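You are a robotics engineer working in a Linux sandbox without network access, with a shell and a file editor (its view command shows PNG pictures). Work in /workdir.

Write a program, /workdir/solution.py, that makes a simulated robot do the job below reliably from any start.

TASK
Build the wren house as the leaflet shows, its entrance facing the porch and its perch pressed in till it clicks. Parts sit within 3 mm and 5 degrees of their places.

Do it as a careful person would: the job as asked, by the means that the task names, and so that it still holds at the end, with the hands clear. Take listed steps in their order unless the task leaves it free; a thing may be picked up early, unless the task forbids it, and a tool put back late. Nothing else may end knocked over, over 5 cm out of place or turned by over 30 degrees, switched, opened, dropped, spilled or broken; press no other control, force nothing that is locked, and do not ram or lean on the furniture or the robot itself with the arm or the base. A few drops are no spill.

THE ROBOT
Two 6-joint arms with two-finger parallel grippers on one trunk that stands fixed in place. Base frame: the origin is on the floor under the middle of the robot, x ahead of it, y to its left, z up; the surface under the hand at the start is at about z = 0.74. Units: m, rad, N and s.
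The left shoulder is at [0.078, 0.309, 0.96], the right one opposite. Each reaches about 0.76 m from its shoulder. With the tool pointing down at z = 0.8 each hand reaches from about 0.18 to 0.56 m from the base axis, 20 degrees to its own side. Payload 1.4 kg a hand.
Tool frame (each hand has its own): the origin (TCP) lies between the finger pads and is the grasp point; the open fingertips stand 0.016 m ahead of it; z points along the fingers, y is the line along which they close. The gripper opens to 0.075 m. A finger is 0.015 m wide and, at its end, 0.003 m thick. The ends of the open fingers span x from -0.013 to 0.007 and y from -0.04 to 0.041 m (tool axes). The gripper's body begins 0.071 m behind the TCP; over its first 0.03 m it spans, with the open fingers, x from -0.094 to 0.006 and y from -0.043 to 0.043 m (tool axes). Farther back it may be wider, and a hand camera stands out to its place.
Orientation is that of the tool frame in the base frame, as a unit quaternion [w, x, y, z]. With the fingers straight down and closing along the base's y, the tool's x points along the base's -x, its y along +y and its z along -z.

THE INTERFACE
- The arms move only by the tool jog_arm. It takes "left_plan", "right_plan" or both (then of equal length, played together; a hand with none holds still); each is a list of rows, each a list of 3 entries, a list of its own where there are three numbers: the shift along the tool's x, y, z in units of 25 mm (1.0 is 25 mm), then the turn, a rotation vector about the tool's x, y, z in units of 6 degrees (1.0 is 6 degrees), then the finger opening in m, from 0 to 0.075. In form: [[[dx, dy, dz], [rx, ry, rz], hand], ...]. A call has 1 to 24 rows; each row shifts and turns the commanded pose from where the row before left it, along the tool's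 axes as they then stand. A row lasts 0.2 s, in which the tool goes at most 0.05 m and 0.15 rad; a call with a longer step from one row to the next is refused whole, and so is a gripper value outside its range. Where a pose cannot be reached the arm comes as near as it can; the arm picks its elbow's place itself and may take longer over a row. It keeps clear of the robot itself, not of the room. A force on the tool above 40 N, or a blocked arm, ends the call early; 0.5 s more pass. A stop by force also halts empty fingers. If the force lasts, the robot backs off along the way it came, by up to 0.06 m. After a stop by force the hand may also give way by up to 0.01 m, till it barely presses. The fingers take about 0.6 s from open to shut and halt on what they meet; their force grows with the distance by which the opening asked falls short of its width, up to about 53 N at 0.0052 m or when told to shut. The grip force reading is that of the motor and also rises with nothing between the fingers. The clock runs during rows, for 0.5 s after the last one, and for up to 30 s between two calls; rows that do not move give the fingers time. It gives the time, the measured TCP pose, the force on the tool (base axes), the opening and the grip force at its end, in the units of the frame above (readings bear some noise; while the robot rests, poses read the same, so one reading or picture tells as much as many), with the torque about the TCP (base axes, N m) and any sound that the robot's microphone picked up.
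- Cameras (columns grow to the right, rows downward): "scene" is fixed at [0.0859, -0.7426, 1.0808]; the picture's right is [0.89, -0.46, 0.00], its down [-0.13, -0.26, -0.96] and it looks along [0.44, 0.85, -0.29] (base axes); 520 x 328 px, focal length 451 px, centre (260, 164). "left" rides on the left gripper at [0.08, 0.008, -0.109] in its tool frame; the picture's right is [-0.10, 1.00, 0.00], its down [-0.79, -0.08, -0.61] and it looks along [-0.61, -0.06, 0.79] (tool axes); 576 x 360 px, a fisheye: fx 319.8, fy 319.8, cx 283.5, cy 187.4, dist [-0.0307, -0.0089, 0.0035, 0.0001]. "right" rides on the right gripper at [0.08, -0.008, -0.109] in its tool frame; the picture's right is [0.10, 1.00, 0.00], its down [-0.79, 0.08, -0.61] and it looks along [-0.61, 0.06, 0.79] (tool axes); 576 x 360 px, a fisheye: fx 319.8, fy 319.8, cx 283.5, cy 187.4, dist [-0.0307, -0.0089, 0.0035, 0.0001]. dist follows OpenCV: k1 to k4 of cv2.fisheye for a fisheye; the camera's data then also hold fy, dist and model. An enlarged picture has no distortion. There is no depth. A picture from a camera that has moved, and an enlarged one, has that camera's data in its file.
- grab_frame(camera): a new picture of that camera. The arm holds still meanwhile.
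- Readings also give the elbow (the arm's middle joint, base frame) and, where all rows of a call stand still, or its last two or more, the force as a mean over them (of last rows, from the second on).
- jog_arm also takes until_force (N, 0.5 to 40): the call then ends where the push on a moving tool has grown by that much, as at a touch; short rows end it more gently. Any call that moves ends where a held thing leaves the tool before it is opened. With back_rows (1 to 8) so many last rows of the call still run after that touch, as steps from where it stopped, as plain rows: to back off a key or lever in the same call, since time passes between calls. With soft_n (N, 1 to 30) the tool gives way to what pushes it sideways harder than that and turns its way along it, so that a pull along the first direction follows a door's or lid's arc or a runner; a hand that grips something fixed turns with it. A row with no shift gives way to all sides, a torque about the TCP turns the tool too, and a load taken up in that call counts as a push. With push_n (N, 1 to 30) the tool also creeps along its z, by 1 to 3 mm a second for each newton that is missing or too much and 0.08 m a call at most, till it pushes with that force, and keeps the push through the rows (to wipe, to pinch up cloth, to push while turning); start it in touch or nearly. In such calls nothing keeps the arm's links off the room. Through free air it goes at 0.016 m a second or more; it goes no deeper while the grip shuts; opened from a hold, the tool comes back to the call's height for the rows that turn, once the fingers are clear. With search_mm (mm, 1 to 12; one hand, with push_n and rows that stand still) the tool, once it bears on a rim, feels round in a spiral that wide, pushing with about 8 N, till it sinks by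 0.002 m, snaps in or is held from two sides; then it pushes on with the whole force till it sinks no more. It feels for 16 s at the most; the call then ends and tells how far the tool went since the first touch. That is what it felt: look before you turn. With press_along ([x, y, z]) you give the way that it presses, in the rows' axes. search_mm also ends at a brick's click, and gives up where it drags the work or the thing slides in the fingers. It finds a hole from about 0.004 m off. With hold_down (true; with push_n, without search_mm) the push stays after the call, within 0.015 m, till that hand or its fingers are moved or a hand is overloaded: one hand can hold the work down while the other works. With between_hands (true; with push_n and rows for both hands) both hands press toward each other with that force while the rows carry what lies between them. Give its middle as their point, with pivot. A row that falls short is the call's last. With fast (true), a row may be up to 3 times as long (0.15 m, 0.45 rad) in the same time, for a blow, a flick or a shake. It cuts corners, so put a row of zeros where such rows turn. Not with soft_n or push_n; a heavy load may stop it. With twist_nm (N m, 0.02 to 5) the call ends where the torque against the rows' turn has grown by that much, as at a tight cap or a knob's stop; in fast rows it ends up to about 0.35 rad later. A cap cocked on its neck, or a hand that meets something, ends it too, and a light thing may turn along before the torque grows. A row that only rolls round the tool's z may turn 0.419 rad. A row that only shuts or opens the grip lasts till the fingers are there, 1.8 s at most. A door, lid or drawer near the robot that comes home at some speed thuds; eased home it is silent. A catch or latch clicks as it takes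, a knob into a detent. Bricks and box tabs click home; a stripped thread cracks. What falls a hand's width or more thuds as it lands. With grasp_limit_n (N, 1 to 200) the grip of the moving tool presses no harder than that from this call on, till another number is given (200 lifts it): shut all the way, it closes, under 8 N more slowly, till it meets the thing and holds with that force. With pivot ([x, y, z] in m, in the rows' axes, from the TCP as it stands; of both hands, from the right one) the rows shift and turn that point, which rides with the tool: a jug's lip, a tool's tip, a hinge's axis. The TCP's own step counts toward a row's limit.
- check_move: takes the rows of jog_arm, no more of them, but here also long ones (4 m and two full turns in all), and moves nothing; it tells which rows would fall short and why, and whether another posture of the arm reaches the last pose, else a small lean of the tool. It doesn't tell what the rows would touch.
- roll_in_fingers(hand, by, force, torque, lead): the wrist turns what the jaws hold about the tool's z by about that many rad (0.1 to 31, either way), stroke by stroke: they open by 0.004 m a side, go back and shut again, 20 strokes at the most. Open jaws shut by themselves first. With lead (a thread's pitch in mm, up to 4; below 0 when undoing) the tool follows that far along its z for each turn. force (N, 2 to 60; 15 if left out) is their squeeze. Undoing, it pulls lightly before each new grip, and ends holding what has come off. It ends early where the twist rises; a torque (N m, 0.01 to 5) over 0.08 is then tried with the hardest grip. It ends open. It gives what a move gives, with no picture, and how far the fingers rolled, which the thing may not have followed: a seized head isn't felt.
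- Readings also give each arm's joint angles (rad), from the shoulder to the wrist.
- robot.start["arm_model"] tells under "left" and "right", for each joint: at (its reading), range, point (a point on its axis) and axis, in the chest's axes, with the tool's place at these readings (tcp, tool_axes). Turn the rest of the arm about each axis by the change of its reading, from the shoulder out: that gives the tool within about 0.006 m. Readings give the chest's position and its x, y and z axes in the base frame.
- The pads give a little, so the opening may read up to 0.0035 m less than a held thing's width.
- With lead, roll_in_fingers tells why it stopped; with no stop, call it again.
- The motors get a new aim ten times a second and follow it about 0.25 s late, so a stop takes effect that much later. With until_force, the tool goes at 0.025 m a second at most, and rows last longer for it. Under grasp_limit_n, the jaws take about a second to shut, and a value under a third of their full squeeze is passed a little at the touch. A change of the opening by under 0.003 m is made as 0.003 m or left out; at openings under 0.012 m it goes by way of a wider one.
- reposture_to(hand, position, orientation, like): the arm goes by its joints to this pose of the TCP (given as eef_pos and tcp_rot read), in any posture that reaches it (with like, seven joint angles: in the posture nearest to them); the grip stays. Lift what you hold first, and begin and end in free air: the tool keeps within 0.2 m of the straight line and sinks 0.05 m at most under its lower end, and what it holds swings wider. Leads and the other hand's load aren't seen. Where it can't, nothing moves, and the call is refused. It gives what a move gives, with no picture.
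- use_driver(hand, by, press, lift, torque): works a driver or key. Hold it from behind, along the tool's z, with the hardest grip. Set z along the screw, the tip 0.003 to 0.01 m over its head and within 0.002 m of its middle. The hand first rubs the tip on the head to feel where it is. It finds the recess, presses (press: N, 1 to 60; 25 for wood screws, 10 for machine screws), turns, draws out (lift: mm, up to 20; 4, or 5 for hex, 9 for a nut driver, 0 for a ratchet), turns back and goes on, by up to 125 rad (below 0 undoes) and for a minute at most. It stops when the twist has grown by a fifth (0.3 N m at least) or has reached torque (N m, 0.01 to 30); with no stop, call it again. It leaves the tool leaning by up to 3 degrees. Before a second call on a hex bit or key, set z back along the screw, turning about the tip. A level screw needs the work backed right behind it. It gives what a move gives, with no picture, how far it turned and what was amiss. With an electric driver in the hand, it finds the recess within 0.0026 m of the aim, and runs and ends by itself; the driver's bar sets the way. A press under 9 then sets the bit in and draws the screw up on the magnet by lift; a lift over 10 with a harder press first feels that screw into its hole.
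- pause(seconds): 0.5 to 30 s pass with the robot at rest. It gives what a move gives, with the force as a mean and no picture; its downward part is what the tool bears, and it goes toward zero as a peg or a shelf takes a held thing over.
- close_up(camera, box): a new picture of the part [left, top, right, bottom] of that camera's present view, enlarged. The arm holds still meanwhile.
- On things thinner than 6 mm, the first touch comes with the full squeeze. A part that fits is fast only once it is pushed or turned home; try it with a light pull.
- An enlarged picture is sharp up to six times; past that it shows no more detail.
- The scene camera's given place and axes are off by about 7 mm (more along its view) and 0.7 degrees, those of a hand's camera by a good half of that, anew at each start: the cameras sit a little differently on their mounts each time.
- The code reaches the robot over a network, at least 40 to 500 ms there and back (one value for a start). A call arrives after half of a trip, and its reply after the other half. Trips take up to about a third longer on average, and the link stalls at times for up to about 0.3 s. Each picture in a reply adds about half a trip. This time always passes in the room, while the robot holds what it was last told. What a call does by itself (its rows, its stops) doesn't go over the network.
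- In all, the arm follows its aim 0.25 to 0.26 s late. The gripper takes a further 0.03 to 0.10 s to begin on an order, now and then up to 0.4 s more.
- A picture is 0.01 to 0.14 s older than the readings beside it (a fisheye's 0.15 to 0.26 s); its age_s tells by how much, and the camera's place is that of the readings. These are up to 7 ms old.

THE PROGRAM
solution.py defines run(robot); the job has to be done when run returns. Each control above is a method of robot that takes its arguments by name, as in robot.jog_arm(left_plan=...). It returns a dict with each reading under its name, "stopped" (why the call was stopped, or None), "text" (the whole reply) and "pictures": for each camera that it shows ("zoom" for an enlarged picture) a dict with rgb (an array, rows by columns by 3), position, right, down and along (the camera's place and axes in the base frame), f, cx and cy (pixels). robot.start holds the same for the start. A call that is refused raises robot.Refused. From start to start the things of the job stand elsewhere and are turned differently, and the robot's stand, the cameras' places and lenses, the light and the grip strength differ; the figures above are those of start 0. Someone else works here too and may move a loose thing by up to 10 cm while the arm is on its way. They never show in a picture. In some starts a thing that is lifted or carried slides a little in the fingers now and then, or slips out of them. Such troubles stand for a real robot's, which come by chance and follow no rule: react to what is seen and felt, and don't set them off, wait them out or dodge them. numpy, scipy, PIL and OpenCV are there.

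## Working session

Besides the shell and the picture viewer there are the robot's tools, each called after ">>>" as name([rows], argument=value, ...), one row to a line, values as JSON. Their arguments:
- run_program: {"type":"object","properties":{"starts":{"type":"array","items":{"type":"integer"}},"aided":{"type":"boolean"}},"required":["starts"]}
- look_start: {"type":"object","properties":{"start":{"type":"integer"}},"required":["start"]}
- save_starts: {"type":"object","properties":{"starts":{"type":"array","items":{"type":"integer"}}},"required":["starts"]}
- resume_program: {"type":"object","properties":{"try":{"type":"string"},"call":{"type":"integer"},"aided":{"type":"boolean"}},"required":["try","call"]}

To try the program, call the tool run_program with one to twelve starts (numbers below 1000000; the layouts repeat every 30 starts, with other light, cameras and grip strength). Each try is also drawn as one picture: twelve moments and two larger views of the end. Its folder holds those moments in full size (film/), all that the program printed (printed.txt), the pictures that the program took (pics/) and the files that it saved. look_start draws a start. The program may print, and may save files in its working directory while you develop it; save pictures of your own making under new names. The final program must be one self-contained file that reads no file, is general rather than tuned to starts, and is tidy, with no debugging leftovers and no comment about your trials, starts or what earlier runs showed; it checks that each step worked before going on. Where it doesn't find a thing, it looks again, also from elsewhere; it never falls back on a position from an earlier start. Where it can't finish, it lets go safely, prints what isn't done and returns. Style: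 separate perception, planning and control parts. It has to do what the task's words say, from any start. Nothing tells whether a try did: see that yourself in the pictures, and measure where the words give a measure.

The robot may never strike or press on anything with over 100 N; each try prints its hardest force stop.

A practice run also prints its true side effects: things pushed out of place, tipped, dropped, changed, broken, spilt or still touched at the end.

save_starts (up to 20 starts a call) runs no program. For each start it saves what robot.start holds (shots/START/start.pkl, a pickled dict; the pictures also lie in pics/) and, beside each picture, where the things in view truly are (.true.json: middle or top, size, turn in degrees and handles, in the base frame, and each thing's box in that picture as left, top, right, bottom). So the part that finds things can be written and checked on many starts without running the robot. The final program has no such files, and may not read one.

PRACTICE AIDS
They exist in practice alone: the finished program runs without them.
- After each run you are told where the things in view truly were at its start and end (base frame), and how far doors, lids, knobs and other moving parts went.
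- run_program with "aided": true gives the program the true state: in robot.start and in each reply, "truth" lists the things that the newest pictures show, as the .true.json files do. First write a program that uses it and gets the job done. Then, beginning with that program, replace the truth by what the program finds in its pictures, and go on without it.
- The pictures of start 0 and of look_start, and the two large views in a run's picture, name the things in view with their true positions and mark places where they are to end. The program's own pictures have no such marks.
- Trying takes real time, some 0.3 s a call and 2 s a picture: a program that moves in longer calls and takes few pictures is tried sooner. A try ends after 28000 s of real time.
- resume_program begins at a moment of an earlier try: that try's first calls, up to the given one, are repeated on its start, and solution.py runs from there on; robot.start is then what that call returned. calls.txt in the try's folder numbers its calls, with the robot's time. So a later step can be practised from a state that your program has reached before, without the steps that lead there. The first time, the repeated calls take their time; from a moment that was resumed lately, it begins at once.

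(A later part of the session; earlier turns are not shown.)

```bash
cd /workdir/src; cat d_scene.py
```

```text
from c_vision import *
from e_reach import *

# ======================================================================================================================
# Perception: where the things and the hands truly are
# ======================================================================================================================


SLIPS = [shift(z=11 + slid) @ turn("y", turned) @ shift(z=-11) for slid in (0, 8) for turned in (-10, 10, -24, 24)]


class Thing:
    """A thing of the job. local is its pose in the frame of what it is on: None, another thing, or a hand's name.

    A missing thing is no longer at that pose, or has not been found yet.
    """

    def __init__(self, shape, on=None, local=None):
        self.shape, self.on, self.local, self.missing, self.rows = shape, on, local, local is None, None

    @property
    def held(self):
        return self.on in HANDS


class Scene:
    """One Kalman filter for the errors of both arms' readings and for the poses of the things.

    An arm's error has five parts: joint offsets, sag under the arm's weight, a small wander that is forgotten as
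    the arm moves on, a shift of its base, and a twist of its tool.
    """

    OFFSET, SAG, WANDER, BASE, TOOL = slice(0, 6), slice(6, 12), slice(12, 18), slice(18, 21), slice(21, 27)
    USUAL_SAG = np.radians([0, 0.1, 0.15, 1.0, 1.0, 0])
    ARM_DOUBT = np.r_[np.radians([1.5, 1.5, 1.5, 2.5, 2.5, 2.5]), np.radians([0, 0.15, 0.2, 0.6, 0.6, 0]),
                      np.radians([0.06, 0.06, 0.08, 0.15, 0.15, 0.15]), np.array([2, 2, 4]) * MM,
                      np.array([1.5, 1.5, 1.5]) * MM, np.radians([0.4, 0.4, 0.4])]
    SIGHT_DOUBT = doubt(0.15, 0.08)
    SURPRISE = 40.0

    def __init__(self, arms, mounts, lenses):
        self.arms, self.mounts, self.lenses = arms, dict(mounts), lenses
        self.house, self.rack, self.tray, self.leaflet = (Thing(shape) for shape in (FLOOR, RACK, TRAY, LEAFLET))
        self.parts = [Thing(shape, self.rack, slot) for shape, slot in RACK_SLOTS]
        self.parts += [Thing(shape) for shape in (PANEL, PANEL, BEAM, PERCH)]
        self.things = [self.house, self.rack, self.tray, self.leaflet] + self.parts
        self.things += [Thing(BLOCK, self.tray, BLOCK_SPOT), Thing(BORDER, self.tray, SAME)]
        size = len(self.ARM_DOUBT)
        self.arm_rows = {hand: np.arange(size) + k * size for k, hand in enumerate(HANDS)}
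        for k, thing in enumerate(self.things):
            thing.rows = np.arange(6) + 2 * size + 6 * k
        self.covariance = np.diag(np.r_[self.ARM_DOUBT, self.ARM_DOUBT, np.ones(6 * len(self.things))] ** 2)
        self.errors = {hand: np.zeros(size) for hand in HANDS}
        for errors in self.errors.values():
            errors[self.SAG] = self.USUAL_SAG
        self.q, self.gap = {}, {}

    # ---- the arms

    def bias(self, hand, q):
        e = self.errors[hand]
        return e[self.OFFSET] + e[self.WANDER] + e[self.SAG] * self.arms[hand].sag(q)

    def tool(self, hand, q=None):
        """The true pose of a tool when its joints read q."""
        q, e = self.q[hand] if q is None else q, self.errors[hand]
        return pose(None, e[self.BASE]) @ self.arms[hand].forward(q + self.bias(hand, q)) @ twist(e[self.TOOL])

    def posture(self, hand, tools):
        e = self.errors[hand]
        return self.arms[hand].inverse(pose(None, -e[self.BASE]) @ tools @ inv(twist(e[self.TOOL])))

    def angles(self, hand, tools):
        """The readings at which a tool truly has these poses."""
        true = self.posture(hand, tools)[0]
        return true - self.bias(hand, true - self.bias(hand, true))

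    def margin(self, hand, tools):
        """About how many degrees these poses of a tool leave to the ends of its arm's joints."""
        arm, (true, bend) = self.arms[hand], self.posture(hand, tools)
        read = true - self.bias(hand, Kinematics.WORKING)
        return np.degrees(np.min([arm.margin(read), arm.margin(true) + 0.03, bend], axis=0))

    def arm_moved(self, hand, q):
        if hand in self.q:
            kept = np.exp(-np.linalg.norm(q - self.q[hand]) / 0.4)
            rows = self.arm_rows[hand][self.WANDER]
            self.errors[hand][self.WANDER] *= kept
            self.covariance[rows] *= kept
            self.covariance[:, rows] *= kept
            self.covariance[rows, rows] += (1 - kept ** 2) * self.ARM_DOUBT[self.WANDER] ** 2
        self.q[hand] = q

    def _tool_slopes(self, hand):
        """How the twist of a tool changes with each of its arm's errors."""
        q, arm = self.q[hand], self.arms[hand]
        true = q + self.bias(hand, q)
        T = arm.forward(true)
        joints = np.array([twist_of(D) for D in inv(T) @ arm.forward(true + 1e-6 * np.eye(6))]).T / 1e-6
        return np.c_[joints, joints * arm.sag(q), joints, np.r_[T[:3, :3].T, np.zeros((3, 3))], np.eye(6)]

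    def place_views(self, views):
        for view in views:
            view.tool = self.tool(view.hand, view.q)
            view.camera = view.tool @ self.mounts[view.hand]

    def find_fingers(self, view):
        """Measures how a camera sits on its hand from a picture of the open fingers; tells whether that worked."""
        group, given = [(view.fingers, SAME)], inv(self.mounts[view.hand])
        view.camera, view.tool = SAME, None
        fit = Fit([view], group, align_by_colour(view, group, given, 5.5), doubt(8, 0.4), reach=24, prior=given)
        if fit.share > 0.75:
            self.mounts[view.hand] = inv(fit.pose)
        return fit.share > 0.75

    # ---- the things

    def where(self, thing):
        if thing.on is None or thing.local is None:
            return thing.local
        frame = self.tool(thing.on) if thing.held else self.where(thing.on)
        return None if frame is None else frame @ thing.local

    def load(self, hand):
        return next((thing for thing in self.things if thing.on == hand), None)

    def root(self, thing):
        return thing.on if isinstance(thing.on, Thing) else thing

    def group(self, thing):
        return [(thing.shape, SAME)] + [(other.shape, other.local) for other in self.things if other.on is thing]

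    def bodies(self, *but):
        """(shape, pose) of all things whose place is known, but for these and what is on them."""
        found = [(thing.shape, self.where(thing)) for thing in self.things
                 if not any(other is thing or other is thing.on for other in but if other is not None)]
        return [(shape, T) for shape, T in found if T is not None]

    def put(self, thing, on, T, covariance):
        """Gives a thing a new pose T in the base frame and forgets how it was tied to other estimates."""
        thing.on, thing.local, thing.missing = on, SAME, False
        thing.local = inv(self.where(thing)) @ T
        self.covariance[thing.rows] = 0
        self.covariance[:, thing.rows] = 0
        self.covariance[np.ix_(thing.rows, thing.rows)] = covariance

    def attach(self, part, place):
        part.on, part.local = self.house, place

    def lose(self, thing):
        if thing.local is not None:
            self.put(thing, None, self.where(thing), doubt(50, 30))
        thing.missing = True

    def drop(self, thing):
        """A thing has fallen out of a hand; till it is found it is taken to lie straight below."""
        T = self.where(thing)
        fall = apply(T, thing.shape.skin)[:, 2].min() - self.support(T[:3, 3]) * MM
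        self.put(thing, None, pose(None, (0, 0, -max(fall, 0))) @ T, doubt(50, 30))
        thing.missing = True

    def grasp(self, thing, hand, grip):
        """The fingers have shut on a thing, with the tool near the pose grip in its frame, and squared it between them."""
        off = twist_of(inv(self.tool(hand)) @ self.where(thing) @ grip) * [1, 0, 1, 0, 1, 0]
        self.put(thing, hand, self.tool(hand) @ twist(off) @ inv(grip), np.zeros((6, 6)))
        self.loosen_load(hand, 1.2, 0.7)

    def loosen_house(self, mm):
        """Allows for the house's having been pushed by about so many mm."""
        self.covariance[np.ix_(self.house.rows, self.house.rows)] += doubt((mm, mm, 0), (0, 0, mm / 2))

    def loosen_load(self, hand, mm, across=0.1):
        """Allows for a load's having slid and turned between the pads by about so many mm, and a little across them."""
        load = self.load(hand)
        C = carry_over(load.local)
        self.covariance[np.ix_(load.rows, load.rows)] += C @ doubt((mm, across, mm), (across, 1.7 * mm, across)) @ C.T

    def _sight_slopes(self, hand, thing):
        """How a thing's twist, as a hand's camera sees it, changes with each number in the filter."""
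        H = np.zeros((6, len(self.covariance)))
        H[:, thing.rows] = np.eye(6)
        T = self.where(thing)
        for arm, sign in ((hand, -1), (thing.on, 1)):
            if arm in HANDS:
                H[:, self.arm_rows[arm]] += sign * carry_over(inv(self.tool(arm)) @ T) @ self._tool_slopes(arm)
        return H

    def sight_doubt(self, hand, thing):
        H = self._sight_slopes(hand, thing)
        return H @ self.covariance @ H.T + self.SIGHT_DOUBT

    def _weigh(self, hand, thing, fit):
        """The twist from a thing's expected pose to its likeliest one after a fit, and how surprising that is."""
        stiffness = np.linalg.inv(self.sight_doubt(hand, thing))
        seen = twist_of(inv(self.where(thing)) @ fit.pose)
        x = np.linalg.solve(stiffness + fit.information, fit.information @ seen + fit.pull)
        return x, x @ stiffness @ x + (x - seen) @ fit.information @ (x - seen) - 2 * fit.pull @ (x - seen)

    def _update(self, hand, thing, fit):
        H, stiffness = self._sight_slopes(hand, thing), np.linalg.inv(self.sight_doubt(hand, thing))
        gain = self.covariance @ H.T @ stiffness
        change = gain @ self._weigh(hand, thing, fit)[0]
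        self.covariance -= gain @ (np.linalg.inv(stiffness) - np.linalg.inv(stiffness + fit.information)) @ gain.T
        self.covariance = (self.covariance + self.covariance.T) / 2
        for arm in HANDS:
            self.errors[arm] += change[self.arm_rows[arm]]
        for other in self.things:
            if other.local is not None and self.root(other) is other:
                other.local = other.local @ twist(change[other.rows])

    def _accept(self, hand, thing, fit):
        """Takes a fit into the filter: as the thing where it was, else as lying elsewhere, else as at any angle."""
        if not thing.missing and self._weigh(hand, thing, fit)[1] < self.SURPRISE:
            return self._update(hand, thing, fit)
        T = None if thing.held else self.resting_pose(thing, fit.pose)
        if T is not None:
            self.put(thing, None, T, level_doubt(T, (30, 30, 0.3), (0.15, 0.15, 15)))
        if T is None or self._weigh(hand, thing, fit)[1] > self.SURPRISE:
            self.put(thing, thing.on, fit.pose, doubt(10, 6))
        self._update(hand, thing, fit)

    def support(self, point):
        """The height in mm of what lies under a point: the house's floor, the tray, the rack or the bench."""
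        for thing in (self.house, self.tray, self.rack):
            if thing.local is not None and not thing.held:
                local = apply(inv(thing.local), point)
                tops = [c[:, 2].max() for c in thing.shape.corners if ((local > c.min(0)) & (local < c.max(0)))[:2].all()]
                if tops:
                    return BENCH + (RESTS[thing.shape][0][2, 3] + max(tops)) / MM
        return TRAY_TOP if self.tray.local is None else BENCH

    def free_places(self, shape):
        taken = [part.local[:3, 3] for part in self.parts if part.on is self.house and part.shape is shape]
        return [place for place in PLACES[shape] if not any(np.allclose(place[:3, 3], spot) for spot in taken)]

    def sockets(self, thing):
        """The poses in which a part could sit in the rack, in its block or in the house."""
        if thing not in self.parts:
            return []
        filled = [part.local for part in self.parts if part.on is self.rack]
        sockets = [(self.house, place) for place in self.free_places(thing.shape)]
        sockets += [(self.rack, slot) for shape, slot in RACK_SLOTS if shape is thing.shape and not any(slot is T for T in filled)]
        sockets += [(self.tray, BLOCK_SPOT @ IN_BLOCK)] * (thing.shape is PERCH)
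        return [self.where(base) @ T for base, T in sockets if not base.missing]

    def resting_pose(self, thing, T):
        """The pose near T in which a thing would sit in a socket or lie squarely on what is under it, if there is one."""
        for socket in self.sockets(thing):
            if max(apart(socket, T)) < 5:
                return socket
        for rest in RESTS[thing.shape]:
            up = T[:3, :3] @ rest[2, :3]
            if thing.shape is PERCH:
                up = np.cross(T[:3, 0], np.cross((0, 0, 1), T[:3, 0]))
            if up[2] > np.cos(np.radians(10)):
                height = self.support(apply(T, thing.shape.middle)) if thing in self.parts else BENCH
                return pose(rot(np.cross(up, [0, 0, 1])) @ T[:3, :3], np.r_[T[:2, 3], rest[2, 3] + height * MM])
        return None

    def _fit(self, views, thing, guess, covariance):
        lever = thing.shape.radius * np.sqrt(np.trace(covariance[3:, 3:]))
        pixels = np.sqrt(np.trace(covariance[:3, :3]) + lever ** 2) * views[0].f[0] / np.linalg.norm(
            apply(guess, thing.shape.middle) - views[0].camera[:3, 3])
        return Fit(views, self.group(thing), guess, covariance, self.blinds(views[0].hand, thing), np.clip(2 * pixels, 7, 24))

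    def blinds(self, hand, thing):
        """The bodies that may hide a thing from a hand's camera, but for that hand itself."""
        other = OTHER[hand]
        tool, (_, joints, axes) = self.tool(other), self.arms[other].links(self.q[other] + self.bias(other, self.q[other]))
        return self.bodies(thing) + [(hand_shape(round(self.gap[other], 3)), tool), (WRIST, tool), (FOREARM, pose(axes[1], joints[2]))]

    def promise(self, hand, tool, part):
        """The information on a part's pose against the house that a hand's camera would give from a tool pose."""
        lens = self.lenses[hand]
        lens.tool, lens.camera, lens.fingers = tool, tool @ self.mounts[hand], hand_shape(round(self.gap[hand], 3))
        of_part, of_house = (np.linalg.inv(Outline(lens, self.group(thing), self.where(thing), self.blinds(hand, thing)).promise()
                                           + np.linalg.inv(doubt(20, 20))) for thing in (part, self.house))
        C = carry_over(inv(self.where(self.house)) @ self.where(part))
        return np.linalg.inv(of_part + C @ of_house @ C.T + self.SIGHT_DOUBT)

    def _begin(self, views):
        self.arm_moved(views[0].hand, views[0].q)
        self.place_views(views)

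    def sight(self, views, thing, twins=False):
        """Measures a thing near where it is expected, in views from one camera pose. Gives the fit, or None.

        A held board that is seen edge-on would fit in many poses, so such a view may only refine the expected one.
        """
        thing = self.root(thing)
        if thing.missing:
            return None
        self._begin(views)
        hand, expected = views[0].hand, self.where(thing)
        slack = doubt(1.5, 1) if thing.held else level_doubt(expected, (2, 2, 0.3), (0.2, 0.2, 1.5))
        covariance = self.sight_doubt(hand, thing) + slack
        eye = unit(apply(inv(expected), views[0].camera[:3, 3]) - thing.shape.middle)
        edge_on = thing.held and thing.shape in BOARDS and abs(eye[1]) < 0.15
        guesses = [expected] + (twin_poses(thing.shape, expected) if twins else [])
        fit = best_fit(self._fit(views, thing, guess, covariance) for guess in guesses)
        if fit.share < 0.75 and not edge_on:
            guesses = [align_by_colour(views[0], self.group(thing), expected, 12, self.blinds(hand, thing))]
            guesses += [self.tool(thing.on) @ slip @ thing.local for slip in SLIPS if thing.held and fit.share < 0.6]
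            other = best_fit(self._fit(views, thing, guess, covariance + doubt(3, 3)) for guess in guesses)
            fit = best_fit([fit, other]) if other.share > fit.share + 0.1 else fit
        vague = np.trace(covariance[:3, :3]) > (6 * MM) ** 2 and not thing.held
        oddness = 1 if vague else np.clip(self._weigh(hand, thing, fit)[1] / 15 - 1, 0, 1)
        if fit.share < 0.45 + oddness * (0.15 if fit.count > 150 else 0.3) or fit.count < 25 + 20 * oddness:
            return None
        if edge_on and (oddness > 0 or apart(expected, fit.pose)[0] > 6):
            return None
        self._accept(hand, thing, fit)
        return fit

    def _lying(self, view, thing, rests):
        """The best good fit of a thing anywhere in a view, lying in one of these ways, or None."""
        group = self.group(thing)
        anchor, S = group[-1] if thing is self.rack else group[0]
        alike = ("wood", "orange") if anchor is PERCH else (anchor.main_colour,)
        known = [(shape, T) for shape, T in self.bodies(thing) if shape.main_colour in alike or shape is LEAFLET]
        step, guesses, masked = anchor.radius / 10, [], view.covered(known)
        solid = [body for body in known if body[0] is not BORDER]
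        for rest in rests:
            rest = shift(z=BENCH if thing in (self.house, self.rack) else TRAY_TOP - 3) @ rest
            middle = apply(rest @ S, anchor.middle)
            spots = coloured_spots(view, anchor.main_colour, middle[2], step, masked)
            if anchor is PERCH:
                spots = spots[cdist(spots, [near.local[:2, 3] for near in (thing, self.tray) if near.local is not None]).min(1) < 0.25]
            if len(spots) > 12:
                rest = pose(None, -middle * [1, 1, 0]) @ rest
                headings = np.arange(0, 180 if thing.shape in (FLOOR, PANEL, BEAM) else 360, 12)
                guesses += guess_poses([view], group, rest, spots, headings, step, 6 if anchor is PERCH else 3, solid)
        fits = [self._fit([view], thing, T, level_doubt(T, (1.5 * step / MM, 1.5 * step / MM, 6), (2, 2, 8))) for T in guesses]
        fit = best_fit(fit for fit in fits if view.filling(anchor, fit.pose @ S, masked) > 0.35)
        if fit is None or fit.share < 0.4:
            return None
        fit = best_fit([fit] + [self._fit([view], thing, T, level_doubt(T, 6, (2, 2, 4))) for T in twin_poses(thing.shape, fit.pose)])
        contour = (~Outline(view, group, fit.pose, whole=True).crease).sum()
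        return fit if fit.share > 0.65 and fit.count > 0.45 * contour else None

    def _seated(self, view, thing, socket):
        """The fit of a part in one of its sockets, if that is a good one; else None.

        The perch is hard to tell from its block, but the block shows a dark hole without it.
        """
        fit = self._fit([view], thing, socket, doubt(2, 1.5))
        if thing.shape is not PERCH or socket[2, 0] > -0.9:
            return fit if fit.share > 0.75 and fit.count > 40 else None
        top = apply(socket, np.mgrid[0:1, -12:13:3, -12:13:3].reshape(3, -1).T * MM)
        light = sample(view.rgb, view.project(apply(inv(view.camera), top))[None])[0].max(1)
        return fit if view.shows(top, self.bodies(thing)).all() and light.min() > 0.4 * np.median(light) and fit.share > 0.5 else None

    def search(self, views, thing, rests, sockets=()):
        """Looks for a thing in each of the views: in these sockets, then all over, lying in one of these ways.
        Gives the best fit, or None."""
        self.place_views(views)
        fit = (best_fit(self._seated(view, thing, socket) for view in views for socket in sockets)
               or best_fit(self._lying(view, thing, rests) for view in views))
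        if fit is not None:
            self._begin([fit.outlines[0].view])
            self._accept(fit.outlines[0].view.hand, thing, fit)
        return fit

    def search_wide(self, views, thing, middle, spread, headings, step):
        """Looks for the tray or the leaflet round a spot, in views from several poses, none of which may show all of it."""
        self.place_views(views)
        spots = middle + np.mgrid[-spread:spread:step, -spread:spread:step].reshape(2, -1).T
        guesses = guess_poses(views, [(thing.shape, SAME)], shift(z=BENCH) @ RESTS[thing.shape][0], spots,
                              range(*headings, 6), step, 3, self.bodies(thing))
        fits = [Fit(views, self.group(thing), G, level_doubt(G, (15, 15, 1), (0.3, 0.3, 5)), self.bodies(thing), reach=24)
                for T in guesses for G in [T] + twin_poses(thing.shape, T)]
        fit = max(fits, key=lambda f: f.count, default=None)
        if fit is None or fit.share < 0.3 or fit.count < 30:
            return None
        self.put(thing, None, fit.pose, level_doubt(fit.pose, (3, 3, 0.5), (0.2, 0.2, 1)))
        return fit

    def take_stock(self, views):
        """Finds all the things in views from several poses: first those that show how the arms err."""
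        present, roof = dict(self.q), [part for part in self.parts if part.shape in (PANEL, BEAM)]
        left, right = ([view for view in views if view.hand == hand] for hand in HANDS)

        def measure(thing, first):
            fit = self.search(first, thing, RESTS[thing.shape][:1]) if thing.missing else None
            for view in first + [view for view in views if view not in first]:
                if fit is None or view is not fit.outlines[0].view:
                    self.sight([view], thing)

        measure(self.house, right + left)
        measure(self.rack, left)
        for part in roof:
            measure(part, right)
        spots = [part.local[:2, 3] for part in roof if not part.missing]
        if spots and self.tray.missing:
            self.search_wide(right, self.tray, np.mean(spots, axis=0), 0.12, (0, 180), 0.012)
        if self.leaflet.missing:
            self.search_wide(views, self.leaflet, np.array([0.66, 0.05]), 0.26, (-120, -59), 0.02)
        if not self.tray.missing:
            measure(self.tray, right)
            perch = self.parts[-1]
            if perch.missing:
                self.search(right, perch, RESTS[PERCH], self.sockets(perch)[-1:])
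        for hand, q in present.items():
            self.arm_moved(hand, q)


def best_fit(fits):
    return max((fit for fit in fits if fit is not None), key=lambda fit: fit.merit, default=None)


def level_doubt(T, mm, degrees):
    """doubt, with the figures given along the base's axes, for a thing at T."""
    turned = np.kron(np.eye(2), T[:3, :3].T)
    return turned @ doubt(mm, degrees) @ turned.T


def twin_poses(shape, T):
    """The poses in which a lying shape looks much, but not quite, as at T."""
    middle = pose(None, shape.middle)
    turns = {FLOOR: (90, 180, 270), PANEL: (180,), PERCH: (180,), TRAY: (180,)}.get(shape, ()) * int(abs(T[2, 0]) < 0.9)
    return [T @ middle @ turn("z", a) @ inv(middle) for a in turns]
```

```bash
cd /workdir/src; cat e_reach.py g_control.py
```

```text
from b_parts import *

# ======================================================================================================================
# Planning: what an arm can reach and what it would touch
# ======================================================================================================================


class Kinematics:
    """One arm (a yaw, three pitches, a swing and a roll) in closed form, for arrays of poses or of angles."""

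    JOINTS = [0, 1, 3, 4, 5, 6]
    SQUARE = np.array([0, 0, np.pi / 2, np.pi / 2, np.pi / 2, 0])
    WORKING = np.array([0, 0.7, 1.3, 1.0, np.pi / 2, 0])
    SOFTNESS = np.radians([0.3, 0.33, 0.38, 5.6, 5.6, 5.6])  # per N m

    def __init__(self, start, hand):
        model = start["arm_model"][hand]
        at, points, axes = (np.array(model[key])[self.JOINTS] for key in ("at", "point", "axis"))
        self.lo, self.hi = np.array(model["range"])[self.JOINTS].T
        T = pose(None, start["chest position"])
        for i, change in enumerate(self.SQUARE - at):
            R = rot(unit(axes[i]) * change)
            T, points[i], axes[i] = T @ pose(R, points[i] - R @ points[i]), apply(T, points[i]), T[:3, :3] @ axes[i]
        self.sign = np.sign([axes[0, 2], 1, 1, 1, -axes[4, 0], -axes[5, 2]])
        self.base = np.array([points[0, 0], points[0, 1], points[1, 2]])
        self.offset = points[1, 0] - points[0, 0]
        self.upper = points[2, 2] - points[1, 2]
        self.fore = (points[3] - points[2]) * [1, 0, 1]
        self.drop = points[3, 2] - points[4, 2]
        self.tcp = DOWN[:3, :3] @ (apply(T, model["tcp"]) - [points[5, 0], points[5, 1], points[4, 2]]) * [1, 0, 1]

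    def links(self, q):
        """The tool's pose; the places of the shoulder, the elbow and the two wrist joints; the links' axes."""
        a = (np.asarray(q) - self.SQUARE) * self.sign
        yaw = spin(2, a[..., 0])
        axes = [yaw @ spin(1, a[..., 1:k].sum(-1)) for k in (2, 3, 4)]
        points = [self.base + self.offset * yaw[..., 0]]
        for R, link in zip(axes, ([0, 0, self.upper], self.fore, [0, 0, -self.drop])):
            points.append(points[-1] + R @ np.asarray(link, float))
        T = np.zeros(a.shape[:-1] + (4, 4))
        T[..., :3, :3] = axes[2] @ spin(0, -a[..., 4]) @ spin(2, -a[..., 5]) @ DOWN[:3, :3]
        T[..., :3, 3], T[..., 3, 3] = points[-1] + T[..., :3, :3] @ self.tcp, 1
        return T, points, axes

    def forward(self, q):
        return self.links(q)[0]

    def inverse(self, T):
        """The joint angles, and how far the elbow is from straight: below 0 where the pose is out of reach."""
        wrist = T[..., :3, 3] - T[..., :3, :3] @ self.tcp - self.base
        yaw = np.arctan2(wrist[..., 1], wrist[..., 0])
        R = spin(2, -yaw) @ T[..., :3, :3] @ DOWN[:3, :3]
        pitch = np.arctan2(R[..., 0, 2], R[..., 2, 2])
        swing = np.arcsin(np.clip(R[..., 1, 2], -1, 1))
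        roll = -np.arctan2(R[..., 1, 0], R[..., 1, 1])
        r = np.hypot(wrist[..., 0], wrist[..., 1]) - self.offset + self.drop * np.sin(pitch)
        z = wrist[..., 2] + self.drop * np.cos(pitch)
        fore = np.linalg.norm(self.fore)
        bend = (r * r + z * z - self.upper ** 2 - fore ** 2) / (2 * self.upper * fore)
        elbow = np.arccos(np.clip(bend, -1, 1))
        shoulder = np.arctan2(r, z) - np.arctan2(fore * np.sin(elbow), self.upper + fore * np.cos(elbow))
        elbow = elbow - np.arctan2(self.fore[0], self.fore[2])
        q = np.stack([yaw, shoulder, elbow, pitch - shoulder - elbow, swing, roll], -1) * self.sign + self.SQUARE
        return q, 2 * (1 - bend)

    def margin(self, q):
        return np.minimum(q - self.lo, self.hi - q).min(-1)

    def sag(self, q):
        """The torques (N m) of the arm's own weight on its joints, roughly."""
        T, points, axes = self.links(q)
        weights = [(9.8, 1, (points[0] + points[1]) / 2), (10.8, 2, (points[1] + 2 * points[2]) / 3),
                   (3.9, 3, points[3]), (6.9, 4, T[..., :3, 3] + T[..., :3, :3] @ [-0.04, 0, -0.1])]
        hinges = [axes[0][..., 1]] * 3 + [-axes[2][..., 0]]
        torques = np.zeros(np.shape(q))
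        for joint, (hinge, point) in enumerate(zip(hinges, points), 1):
            for weight, last, centre in weights:
                if joint <= last:
                    lever = centre - point
                    torques[..., joint] += weight * (lever[..., 0] * hinge[..., 1] - lever[..., 1] * hinge[..., 0])
        return torques * self.sign

    def give(self, q, point, force):
        """The offsets of the joints' commands with which a point, given in the tool's frame, pushes with that force."""
        places = apply(self.forward(q + 1e-6 * np.eye(7, 6)), [point])[:, 0]
        return self.SOFTNESS * ((places[:6] - places[6]) @ force) / 1e-6

    def spheres(self, q):
        """Centres and radii of spheres round the links from the shoulder to the wrist."""
        _, (shoulder, elbow, knuckle, wrist), (_, fore, drop) = self.links(q)
        centres = [shoulder + (elbow - shoulder) * s for s in (0, 0.25, 0.5, 0.75, 1)]
        centres += [knuckle - fore[..., 0] * s for s in (0.24, 0.18, 0.12, 0.06, 0)]
        centres += [wrist + drop[..., 0] * s for s in (0, 0.065)]
        return np.stack(centres, -2), np.array([50] * 6 + [42] * 4 + [40, 48]) * MM


def hand_spheres():
    """Spheres round the hand: centres with the fingers shut, radii with room to spare, and their finger's side."""
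    rows = []
    for side in (-1, 1):
        for z in (16, 12, 6, -2, -12, -24, -36, -48, -61):
            back, thick = (np.interp(-z, -FINGER[:, 0], FINGER[:, k]) for k in (1, 2))
            spare = np.interp(-z, (-6, 60), (1.2, 4))
            for x in np.linspace(back, 6, 2 + int((6 - back) / (10 + 3 * spare))):
                rows += [(x, side * (spare - 1.2), z, spare, side), (x, side * thick, z, spare, side)]
    rows += [(x, y, -83, 17, 0) for x in (-86, -58, -30, -2) for y in (-38, 0, 38)]
    rows += [(-44, 0, -125, 38, 0), (0, 0, -112, 12, 0), (25, 0, -112, 12, 0), (50, 0, -112, 13, 0), (82, 0, -112, 25, 0)]
    rows = np.array(rows, float)
    return rows[:, :3] * MM, rows[:, 3] * MM, rows[:, 4]


HAND_CENTRES, HAND_RADII, HAND_SIDES = hand_spheres()


def hand_centres(tools, gaps):
    opened = np.multiply.outer(np.broadcast_to(gaps, len(tools)) / 2, np.outer(HAND_SIDES, (0, 1, 0)))
    return apply(tools, HAND_CENTRES + opened)


def clearance(centres, radii, bodies, cap=0.02):
    """For each row of spheres, its least distance to the bodies, a list of (shape, pose), up to cap."""
    radii = np.broadcast_to(radii, centres.shape[1])
    least = np.full(len(centres), cap)
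    lo, hi = (centres - radii[:, None]).min(1) - cap, (centres + radii[:, None]).max(1) + cap
    for shape, T in bodies:
        corners = apply(T, np.vstack(shape.corners))
        near = np.flatnonzero(((lo < corners.max(0)) & (hi > corners.min(0))).all(1))
        local = apply(inv(T), centres[near])
        outside = np.linalg.norm(local - np.clip(local, shape.lo, shape.hi), axis=2)
        row, column = np.nonzero(outside < radii + cap)
        if len(row):
            inside = np.min([(local[row, column] @ p[:, :3].T + p[:, 3]).max(1) for p in shape.solids], axis=0)
            distance = np.where(outside[row, column] > 0, np.maximum(inside, outside[row, column]), inside)
            np.minimum.at(least, near[row], distance - radii[column])
    return least


class Grips:
    """The ways to take a part: the tool's poses in its frame, the widths held, the openings before, and costs."""

    def __init__(self, shape, rows):
        tools, widths, openings, costs = (np.array(column) for column in zip(*rows))
        if len(LIKE_TURNS[shape]) == 1:
            tools = np.concatenate([tools, [self.flipped(T) for T in tools]])
            widths, openings, costs = (np.tile(a, 2) for a in (widths, openings, costs))
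        self.tools, self.widths, self.openings, self.costs = tools, widths * MM, openings * MM, costs
        if shape is not FLOOR:
            keep = clearance(hand_centres(tools, self.widths + 3 * MM), HAND_RADII, [(shape, SAME)]) > 0
            self.tools, self.widths, self.openings, self.costs = (
                a[keep] for a in (self.tools, self.widths, self.openings, self.costs))

    @staticmethod
    def flipped(T):
        """The same grip with the camera on the other side."""
        touch = apply(T, (0, 0, 0.011)) * [1, 1, 0]
        return pose(None, touch) @ turn("z", 180) @ pose(None, -touch) @ T


def pinch(x, y, tip, heading, tilt):
    """The tool from above, its pads at x, y and its lowest point at the height tip; tilt raises the camera's side."""
    T = turn("z", heading) @ DOWN @ turn("y", tilt)
    ends = apply(T, np.array([(6, 0, 16), (-5, 0, 16), (-8.5, 0, 12)]) * MM)
    return pose(T[:3, :3], np.array([x, y, tip]) * MM - np.r_[apply(T, (0, 0, 0.011))[:2], ends[:, 2].min()])


def grip_table():
    def lean(tilt):
        return 0.3 * (tilt / 40) ** 2

    def board(spots):
        return [(pinch(x, 0, tip, 0, t), 10, 34, lean(t) + abs(x) / 60) for x, tip in spots for t in range(-60, 46, 15)]

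    gable = board([(0, 99), (-24, 93), (24, 93), (-42, 72), (42, 72)])
    gable += [(pinch(0, 0, RIDGE + 1.6, 90, t), 6, 26, 1.2 + lean(t)) for t in (-35, -25, -15)]
    tilts = (-45, -35, -25, -12, 0, 12, 24, 34)
    panel = [(pinch(x, 0, 10.3, 0, t), 14, 34, lean(t) + abs(x) / 80) for x in (-22, -4, 8) for t in tilts]
    panel += [(pinch(-9, 0, 10.3, 90, t), 60, 75, 0.5 + lean(t)) for t in tilts[:-1]]
    beam = [(pinch(0, y, 9, 90, t), 46, 64, lean(t) + abs(y) / 80) for y in (-25, 0, 25) for t in tilts]
    perch = [(pinch(-17, 0, -4.4, 180, t), 12, 26, lean(t - 35)) for t in (26, 32, 37, 45, 52)]
    perch += [(pinch(x, 0, -4.4, heading, t), 12, opening, extra + lean(t)) for heading in (0, 180) for t in (-40, -20, 0)
              for x, opening, extra in ((-17, 26, 0.3), (-7, 20, 0.8), (-29, 20, 0.8))]
    perch += [(pinch(-13.5, 0, -4.4, heading, t), 45, 56, 1 + lean(t)) for heading in (90, -90) for t in (-35, -20, 0)]
    floor = [(pinch(x, y, -12, heading, t), width, width + 7.5, lean(2 * t) + extra)
             for x, y, heading, width, extra in ((-65.25, 0, 90, 19.5, 0), (65.25, 0, 90, 19.5, 0),
                                                 (0, 62.75, 0, 14.5, 0), (0, -77.75, 0, 44.5, 0.1))
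             for t in (-35, -20, 0)]
    table = {PLAIN: gable, ENTRANCE: gable, WALL: board([(0, 66), (-24, 66), (24, 66)]), PANEL: panel, BEAM: beam,
             PERCH: perch, FLOOR: floor}
    return {shape: Grips(shape, rows) for shape, rows in table.items()}


def finished_house(*but):
    """(shape, pose) of the floor and of all that goes on it but for these shapes, in the floor's frame."""
    return [(FLOOR, SAME)] + [(shape, place) for shape in PLACES if shape not in but for place in PLACES[shape]]


def backing_poses():
    """Tool poses, in the floor's frame, with the shut fingers just behind the plain gable, opposite the perch."""
    tools = np.array([shift(0, 57, PERCH_HEIGHT) @ turn("z", swing) @ turn("x", 90 + slant) @ turn("z", roll) @ shift(z=-16)
                      for swing in (-50, -25, 0, 25, 50) for slant in (20, 32, 44, 56) for roll in range(0, 360, 30)])
    back = shift(y=5) @ tools
    ground = [(FURNITURE[1][0], shift(-500, 0, -BENCH - 18))]
    return tools[clearance(hand_centres(back, 0.0), HAND_RADII, finished_house() + ground) > 0]


GRIPS, BACKINGS = grip_table(), backing_poses()
from f_plan import *

# ======================================================================================================================
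# Control: the arms, the fingers and the cameras
# ======================================================================================================================

OPEN, SHUT = 0.075, 0.0
FINGER_BOX = [118, 60, 458, 330]


def read_pose(reply, hand):
    w, x, y, z = reply[hand + "_tcp_rot"]
    return pose(Rotation.from_quat([x, y, z, w]).as_matrix(), reply[hand + "_eef_pos"])


class Drive:
    """The lost motion in an arm's joints: friction holds a motor back from its command, and play a link from its
    motor, whose angle is read."""

    FRICTION = np.radians([0.05, 0.17, 0.08, 0.23, 0.3, 0.22])
    PLAY = np.radians([0.15, 0.04, 0.01, 0.01, 0.04, 0.03])

    def __init__(self, reading):
        self.reading, self.drag, self.slack = reading, np.zeros(6), np.zeros(6)

    @property
    def angles(self):
        return self.reading - self.slack

    def steps(self, path):
        """The steps of the command that take the links along a path of angles."""
        steps, lost = np.diff(np.vstack([self.angles, path]), axis=0), self.drag + self.slack
        for step in steps:
            more = (np.sign(step) * (self.FRICTION + self.PLAY) - lost) * np.minimum(np.abs(step) / np.radians(0.04), 1)
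            lost += more
            step += more
        return steps

    def note(self, reading, steps=()):
        """Takes in a reading and the steps that the command has made since the last one."""
        motions = np.zeros((len(steps) + 1, 6))
        for motion, step in zip(motions, steps):
            drag = np.clip(self.drag + step, -self.FRICTION, self.FRICTION)
            motion[:], self.drag = step - (drag - self.drag), drag
        surplus, shares = reading - self.reading - motions.sum(0), np.abs(motions) + 1e-9
        for motion in motions + surplus * shares / shares.sum(0):
            self.slack = np.clip(self.slack + motion, -self.PLAY, self.PLAY)
        self.reading, self.drag = reading, np.clip(self.drag - surplus / 2, -self.FRICTION, self.FRICTION)


class Control:
    """Talks to the robot and passes its readings on to the scene. The poses that it is given are true ones."""

    def __init__(self, robot):
        self.robot, start = robot, robot.start
        self.mounts = {hand: inv(read_pose(start, hand)) @ camera_of(start["pictures"][hand]) for hand in HANDS}
        lenses = {hand: View(start["pictures"][hand], (0, 0), hand, None, OPEN) for hand in HANDS}
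        self.scene = Scene({hand: Kinematics(start, hand) for hand in HANDS}, self.mounts, lenses)
        self.first_pictures = {hand: [start["pictures"][hand]] for hand in HANDS}
        self.casts, self.clicked = {}, False
        self.openings = {hand: float(np.clip(start[hand + "_finger_gap"], SHUT, OPEN)) for hand in HANDS}
        self.drives = {hand: Drive(self.scene.arms[hand].inverse(read_pose(start, hand))[0]) for hand in HANDS}
        self._note(start, {})

    def _note(self, reply, steps):
        self.reply = reply
        self._listen(reply)
        for hand, drive in self.drives.items():
            drive.note(self.scene.arms[hand].inverse(read_pose(reply, hand))[0], steps.get(hand, ()))
            if reply.get("stopped"):
                drive.drag[:] = 0
            self.scene.arm_moved(hand, drive.angles)
            self.scene.gap[hand] = max(reply[hand + "_finger_gap"], 0.0)

    def _listen(self, reply):
        self.clicked = self.clicked or bool(re.search("heard:.*(snap|click)", reply.get("text", "")))

    def jog(self, commands, **options):
        """One call, which takes the command of each hand named from the first of its joint angles through the others."""
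        plans = {}
        for hand, angles in commands.items():
            tools = self.scene.arms[hand].forward(angles)
            twists = np.array([twist_of(step) for step in inv(tools[:-1]) @ tools[1:]]).round(7)
            plans[hand + "_plan"] = [[(x[:3] / 0.025).tolist(), (x[3:] / np.radians(6)).tolist(), self.openings[hand]] for x in twists]
        try:
            reply = self.robot.jog_arm(**plans, **options)
        except self.robot.Refused as refusal:
            raise Setback(f"a move was refused: {refusal}")
        self._note(reply, {} if reply["stopped"] else {hand: np.diff(angles, axis=0) for hand, angles in commands.items()})
        self._check_loads()
        return not reply["stopped"]

    def _play(self, hand, path, **options):
        """Takes an arm along a path of joint angles, one set for each row; tells whether it ran through."""
        drive = self.drives[hand]
        steps = drive.steps(path)
        return all(self.jog({hand: np.cumsum(np.vstack([drive.reading, steps[first:first + 24]]), axis=0)}, **options)
                   for first in range(0, len(steps), 24))

    def _check_loads(self):
        for hand in HANDS:
            load = self.scene.load(hand)
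            if load is not None and self.openings[hand] == SHUT and self.scene.gap[hand] < 0.003:
                self.scene.drop(load)
                raise Setback(f"the {load.shape.name} slipped out of the fingers")

    def follow(self, hand, way):
        """Goes along a route, easing into and out of each of its legs."""
        arm, path = self.scene.arms[hand], []
        longest = np.array([0.03 if self.scene.load(hand) else 0.04, 0.13])
        for a, b in zip(way, way[1:]):
            tools = arm.forward(np.linspace(a, b, 13))
            steps = np.array([twist_of(step) for step in inv(tools[:-1]) @ tools[1:]]).reshape(-1, 2, 3)
            rows = 12 * (np.linalg.norm(steps, axis=2) / longest).max()
            count = np.arange(1, int(np.ceil(rows)) + 3)
            shares = np.minimum(np.minimum(count, count[::-1]), 3)
            path += list(a + np.cumsum(shares)[:, None] / shares.sum() * (b - a))
        if not self._play(hand, path + path[-1:]):
            raise Setback(f"the {hand} arm was stopped on its way: {self.reply['stopped']}")

    def line(self, hand, tools, step):
        """Joint readings on straight lines through these poses of a tool, at most step apart."""
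        now = self.scene.tool(hand)
        poses = []
        for T in tools:
            poses += list(between(now, T, int(max(travel(now, T) / step, apart(now, T)[1] / 6)) + 1))
            now = T
        if self.scene.margin(hand, np.array(poses)).min() < 0.3:
            raise Setback("a straight move is out of reach")
        return self.scene.angles(hand, np.array(poses))

    def move(self, hand, *tools, step=0.012, **options):
        """Goes straight to one pose after another; tells whether nothing stopped it."""
        path = list(self.line(hand, tools, step))
        return self._play(hand, path + path[-1:], **options)

    def settle(self, hand, tool, miss, tolerance):
        """Goes straight to a pose and corrects till miss() is within the tolerance, or nearly so after some tries,
        or till the hand bears on something."""
        for count in range(10):
            if not self.move(hand, tool) or "out of reach" in self.reply["text"]:
                raise Setback(f"the {hand} hand does not get to where it should")
            if miss() < tolerance * (1 + count ** 2 / 30) or (count and np.linalg.norm(self.reply[hand + "_force"]) > 6):
                break

    def fingers(self, hand, opening):
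        opening = float(min(opening, OPEN))
        if opening != self.openings[hand]:
            self.openings[hand] = opening
            self._play(hand, [self.scene.q[hand]])

    def box_round(self, hand, points):
        """The part of a hand's picture that shows these points, or None if that is most of it."""
        lens = self.scene.lenses[hand]
        pixels = lens.project(apply(inv(self.scene.tool(hand) @ self.scene.mounts[hand]), points))
        half = np.maximum((pixels.max(0) - pixels.min(0)).max() / 2 + 30, 90)
        if 2 * half > lens.size[1] - 20:
            return None
        middle = np.clip((pixels.max(0) + pixels.min(0)) / 2, half, lens.size - half)
        return [int(v) for v in np.r_[middle - half, middle + half]]

    def look(self, hand, box=None):
        """A view from a hand's camera, whole or of that box."""
        reply = self.robot.grab_frame(camera=hand) if box is None else self.robot.close_up(camera=hand, box=box)
        self._listen(reply)
        picture = reply["pictures"][hand if box is None else "zoom"]
        if len(self.first_pictures[hand]) < 4:
            self.first_pictures[hand].append(picture)
            self.casts[hand] = colour_cast(self.first_pictures[hand])
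        self.drives[hand].note(self.scene.arms[hand].inverse(camera_of(picture) @ inv(self.mounts[hand]))[0])
        self.scene.arm_moved(hand, self.drives[hand].angles)
        return View(picture, self.casts[hand], hand, self.scene.q[hand], self.scene.gap[hand])


class Squeeze:
    """Hands that push by the softness of their joints, each at a point of its tool's frame and in a direction."""

    def __init__(self, control, pushes):
        self.control, self.newtons = control, 0
        self.rests = {hand: control.drives[hand].reading for hand in pushes}
        self.gives = {hand: control.scene.arms[hand].give(self.rests[hand], *push) for hand, push in pushes.items()}

    def _commands(self, forces):
        return {hand: rest + np.multiply.outer(forces, self.gives[hand]) for hand, rest in self.rests.items()}

    def _jog(self, commands):
        if not self.control.jog(commands):
            self.newtons = 0
            if not self.control.clicked:
                raise Setback(f"a push was stopped: {self.control.reply['stopped']}")

    def to(self, newtons):
        """Raises the force smoothly."""
        forces = np.r_[np.linspace(self.newtons, newtons, 2 + int((newtons - self.newtons) / 3)), newtons, newtons]
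        self.newtons = newtons
        self._jog(self._commands(forces))

    def stir(self, hand, offsets):
        """Keeps up the force while one hand is led through these offsets, which begin and end with none."""
        scene = self.control.scene
        angles = scene.angles(hand, np.array([pose(None, offset) @ scene.tool(hand) for offset in offsets]))
        angles += self._commands(self.newtons)[hand] - angles[0]
        for first in range(0, len(angles) - 1, 24):
            self._jog({hand: angles[first:first + 25]})

    def ease(self):
        """Takes the force away, leaving the hands where they have got to."""
        if self.newtons:
            self._jog({hand: np.linspace(command, self.control.drives[hand].reading, 2 + int(self.newtons / 3))
                       for hand, command in self._commands(self.newtons).items()})
```

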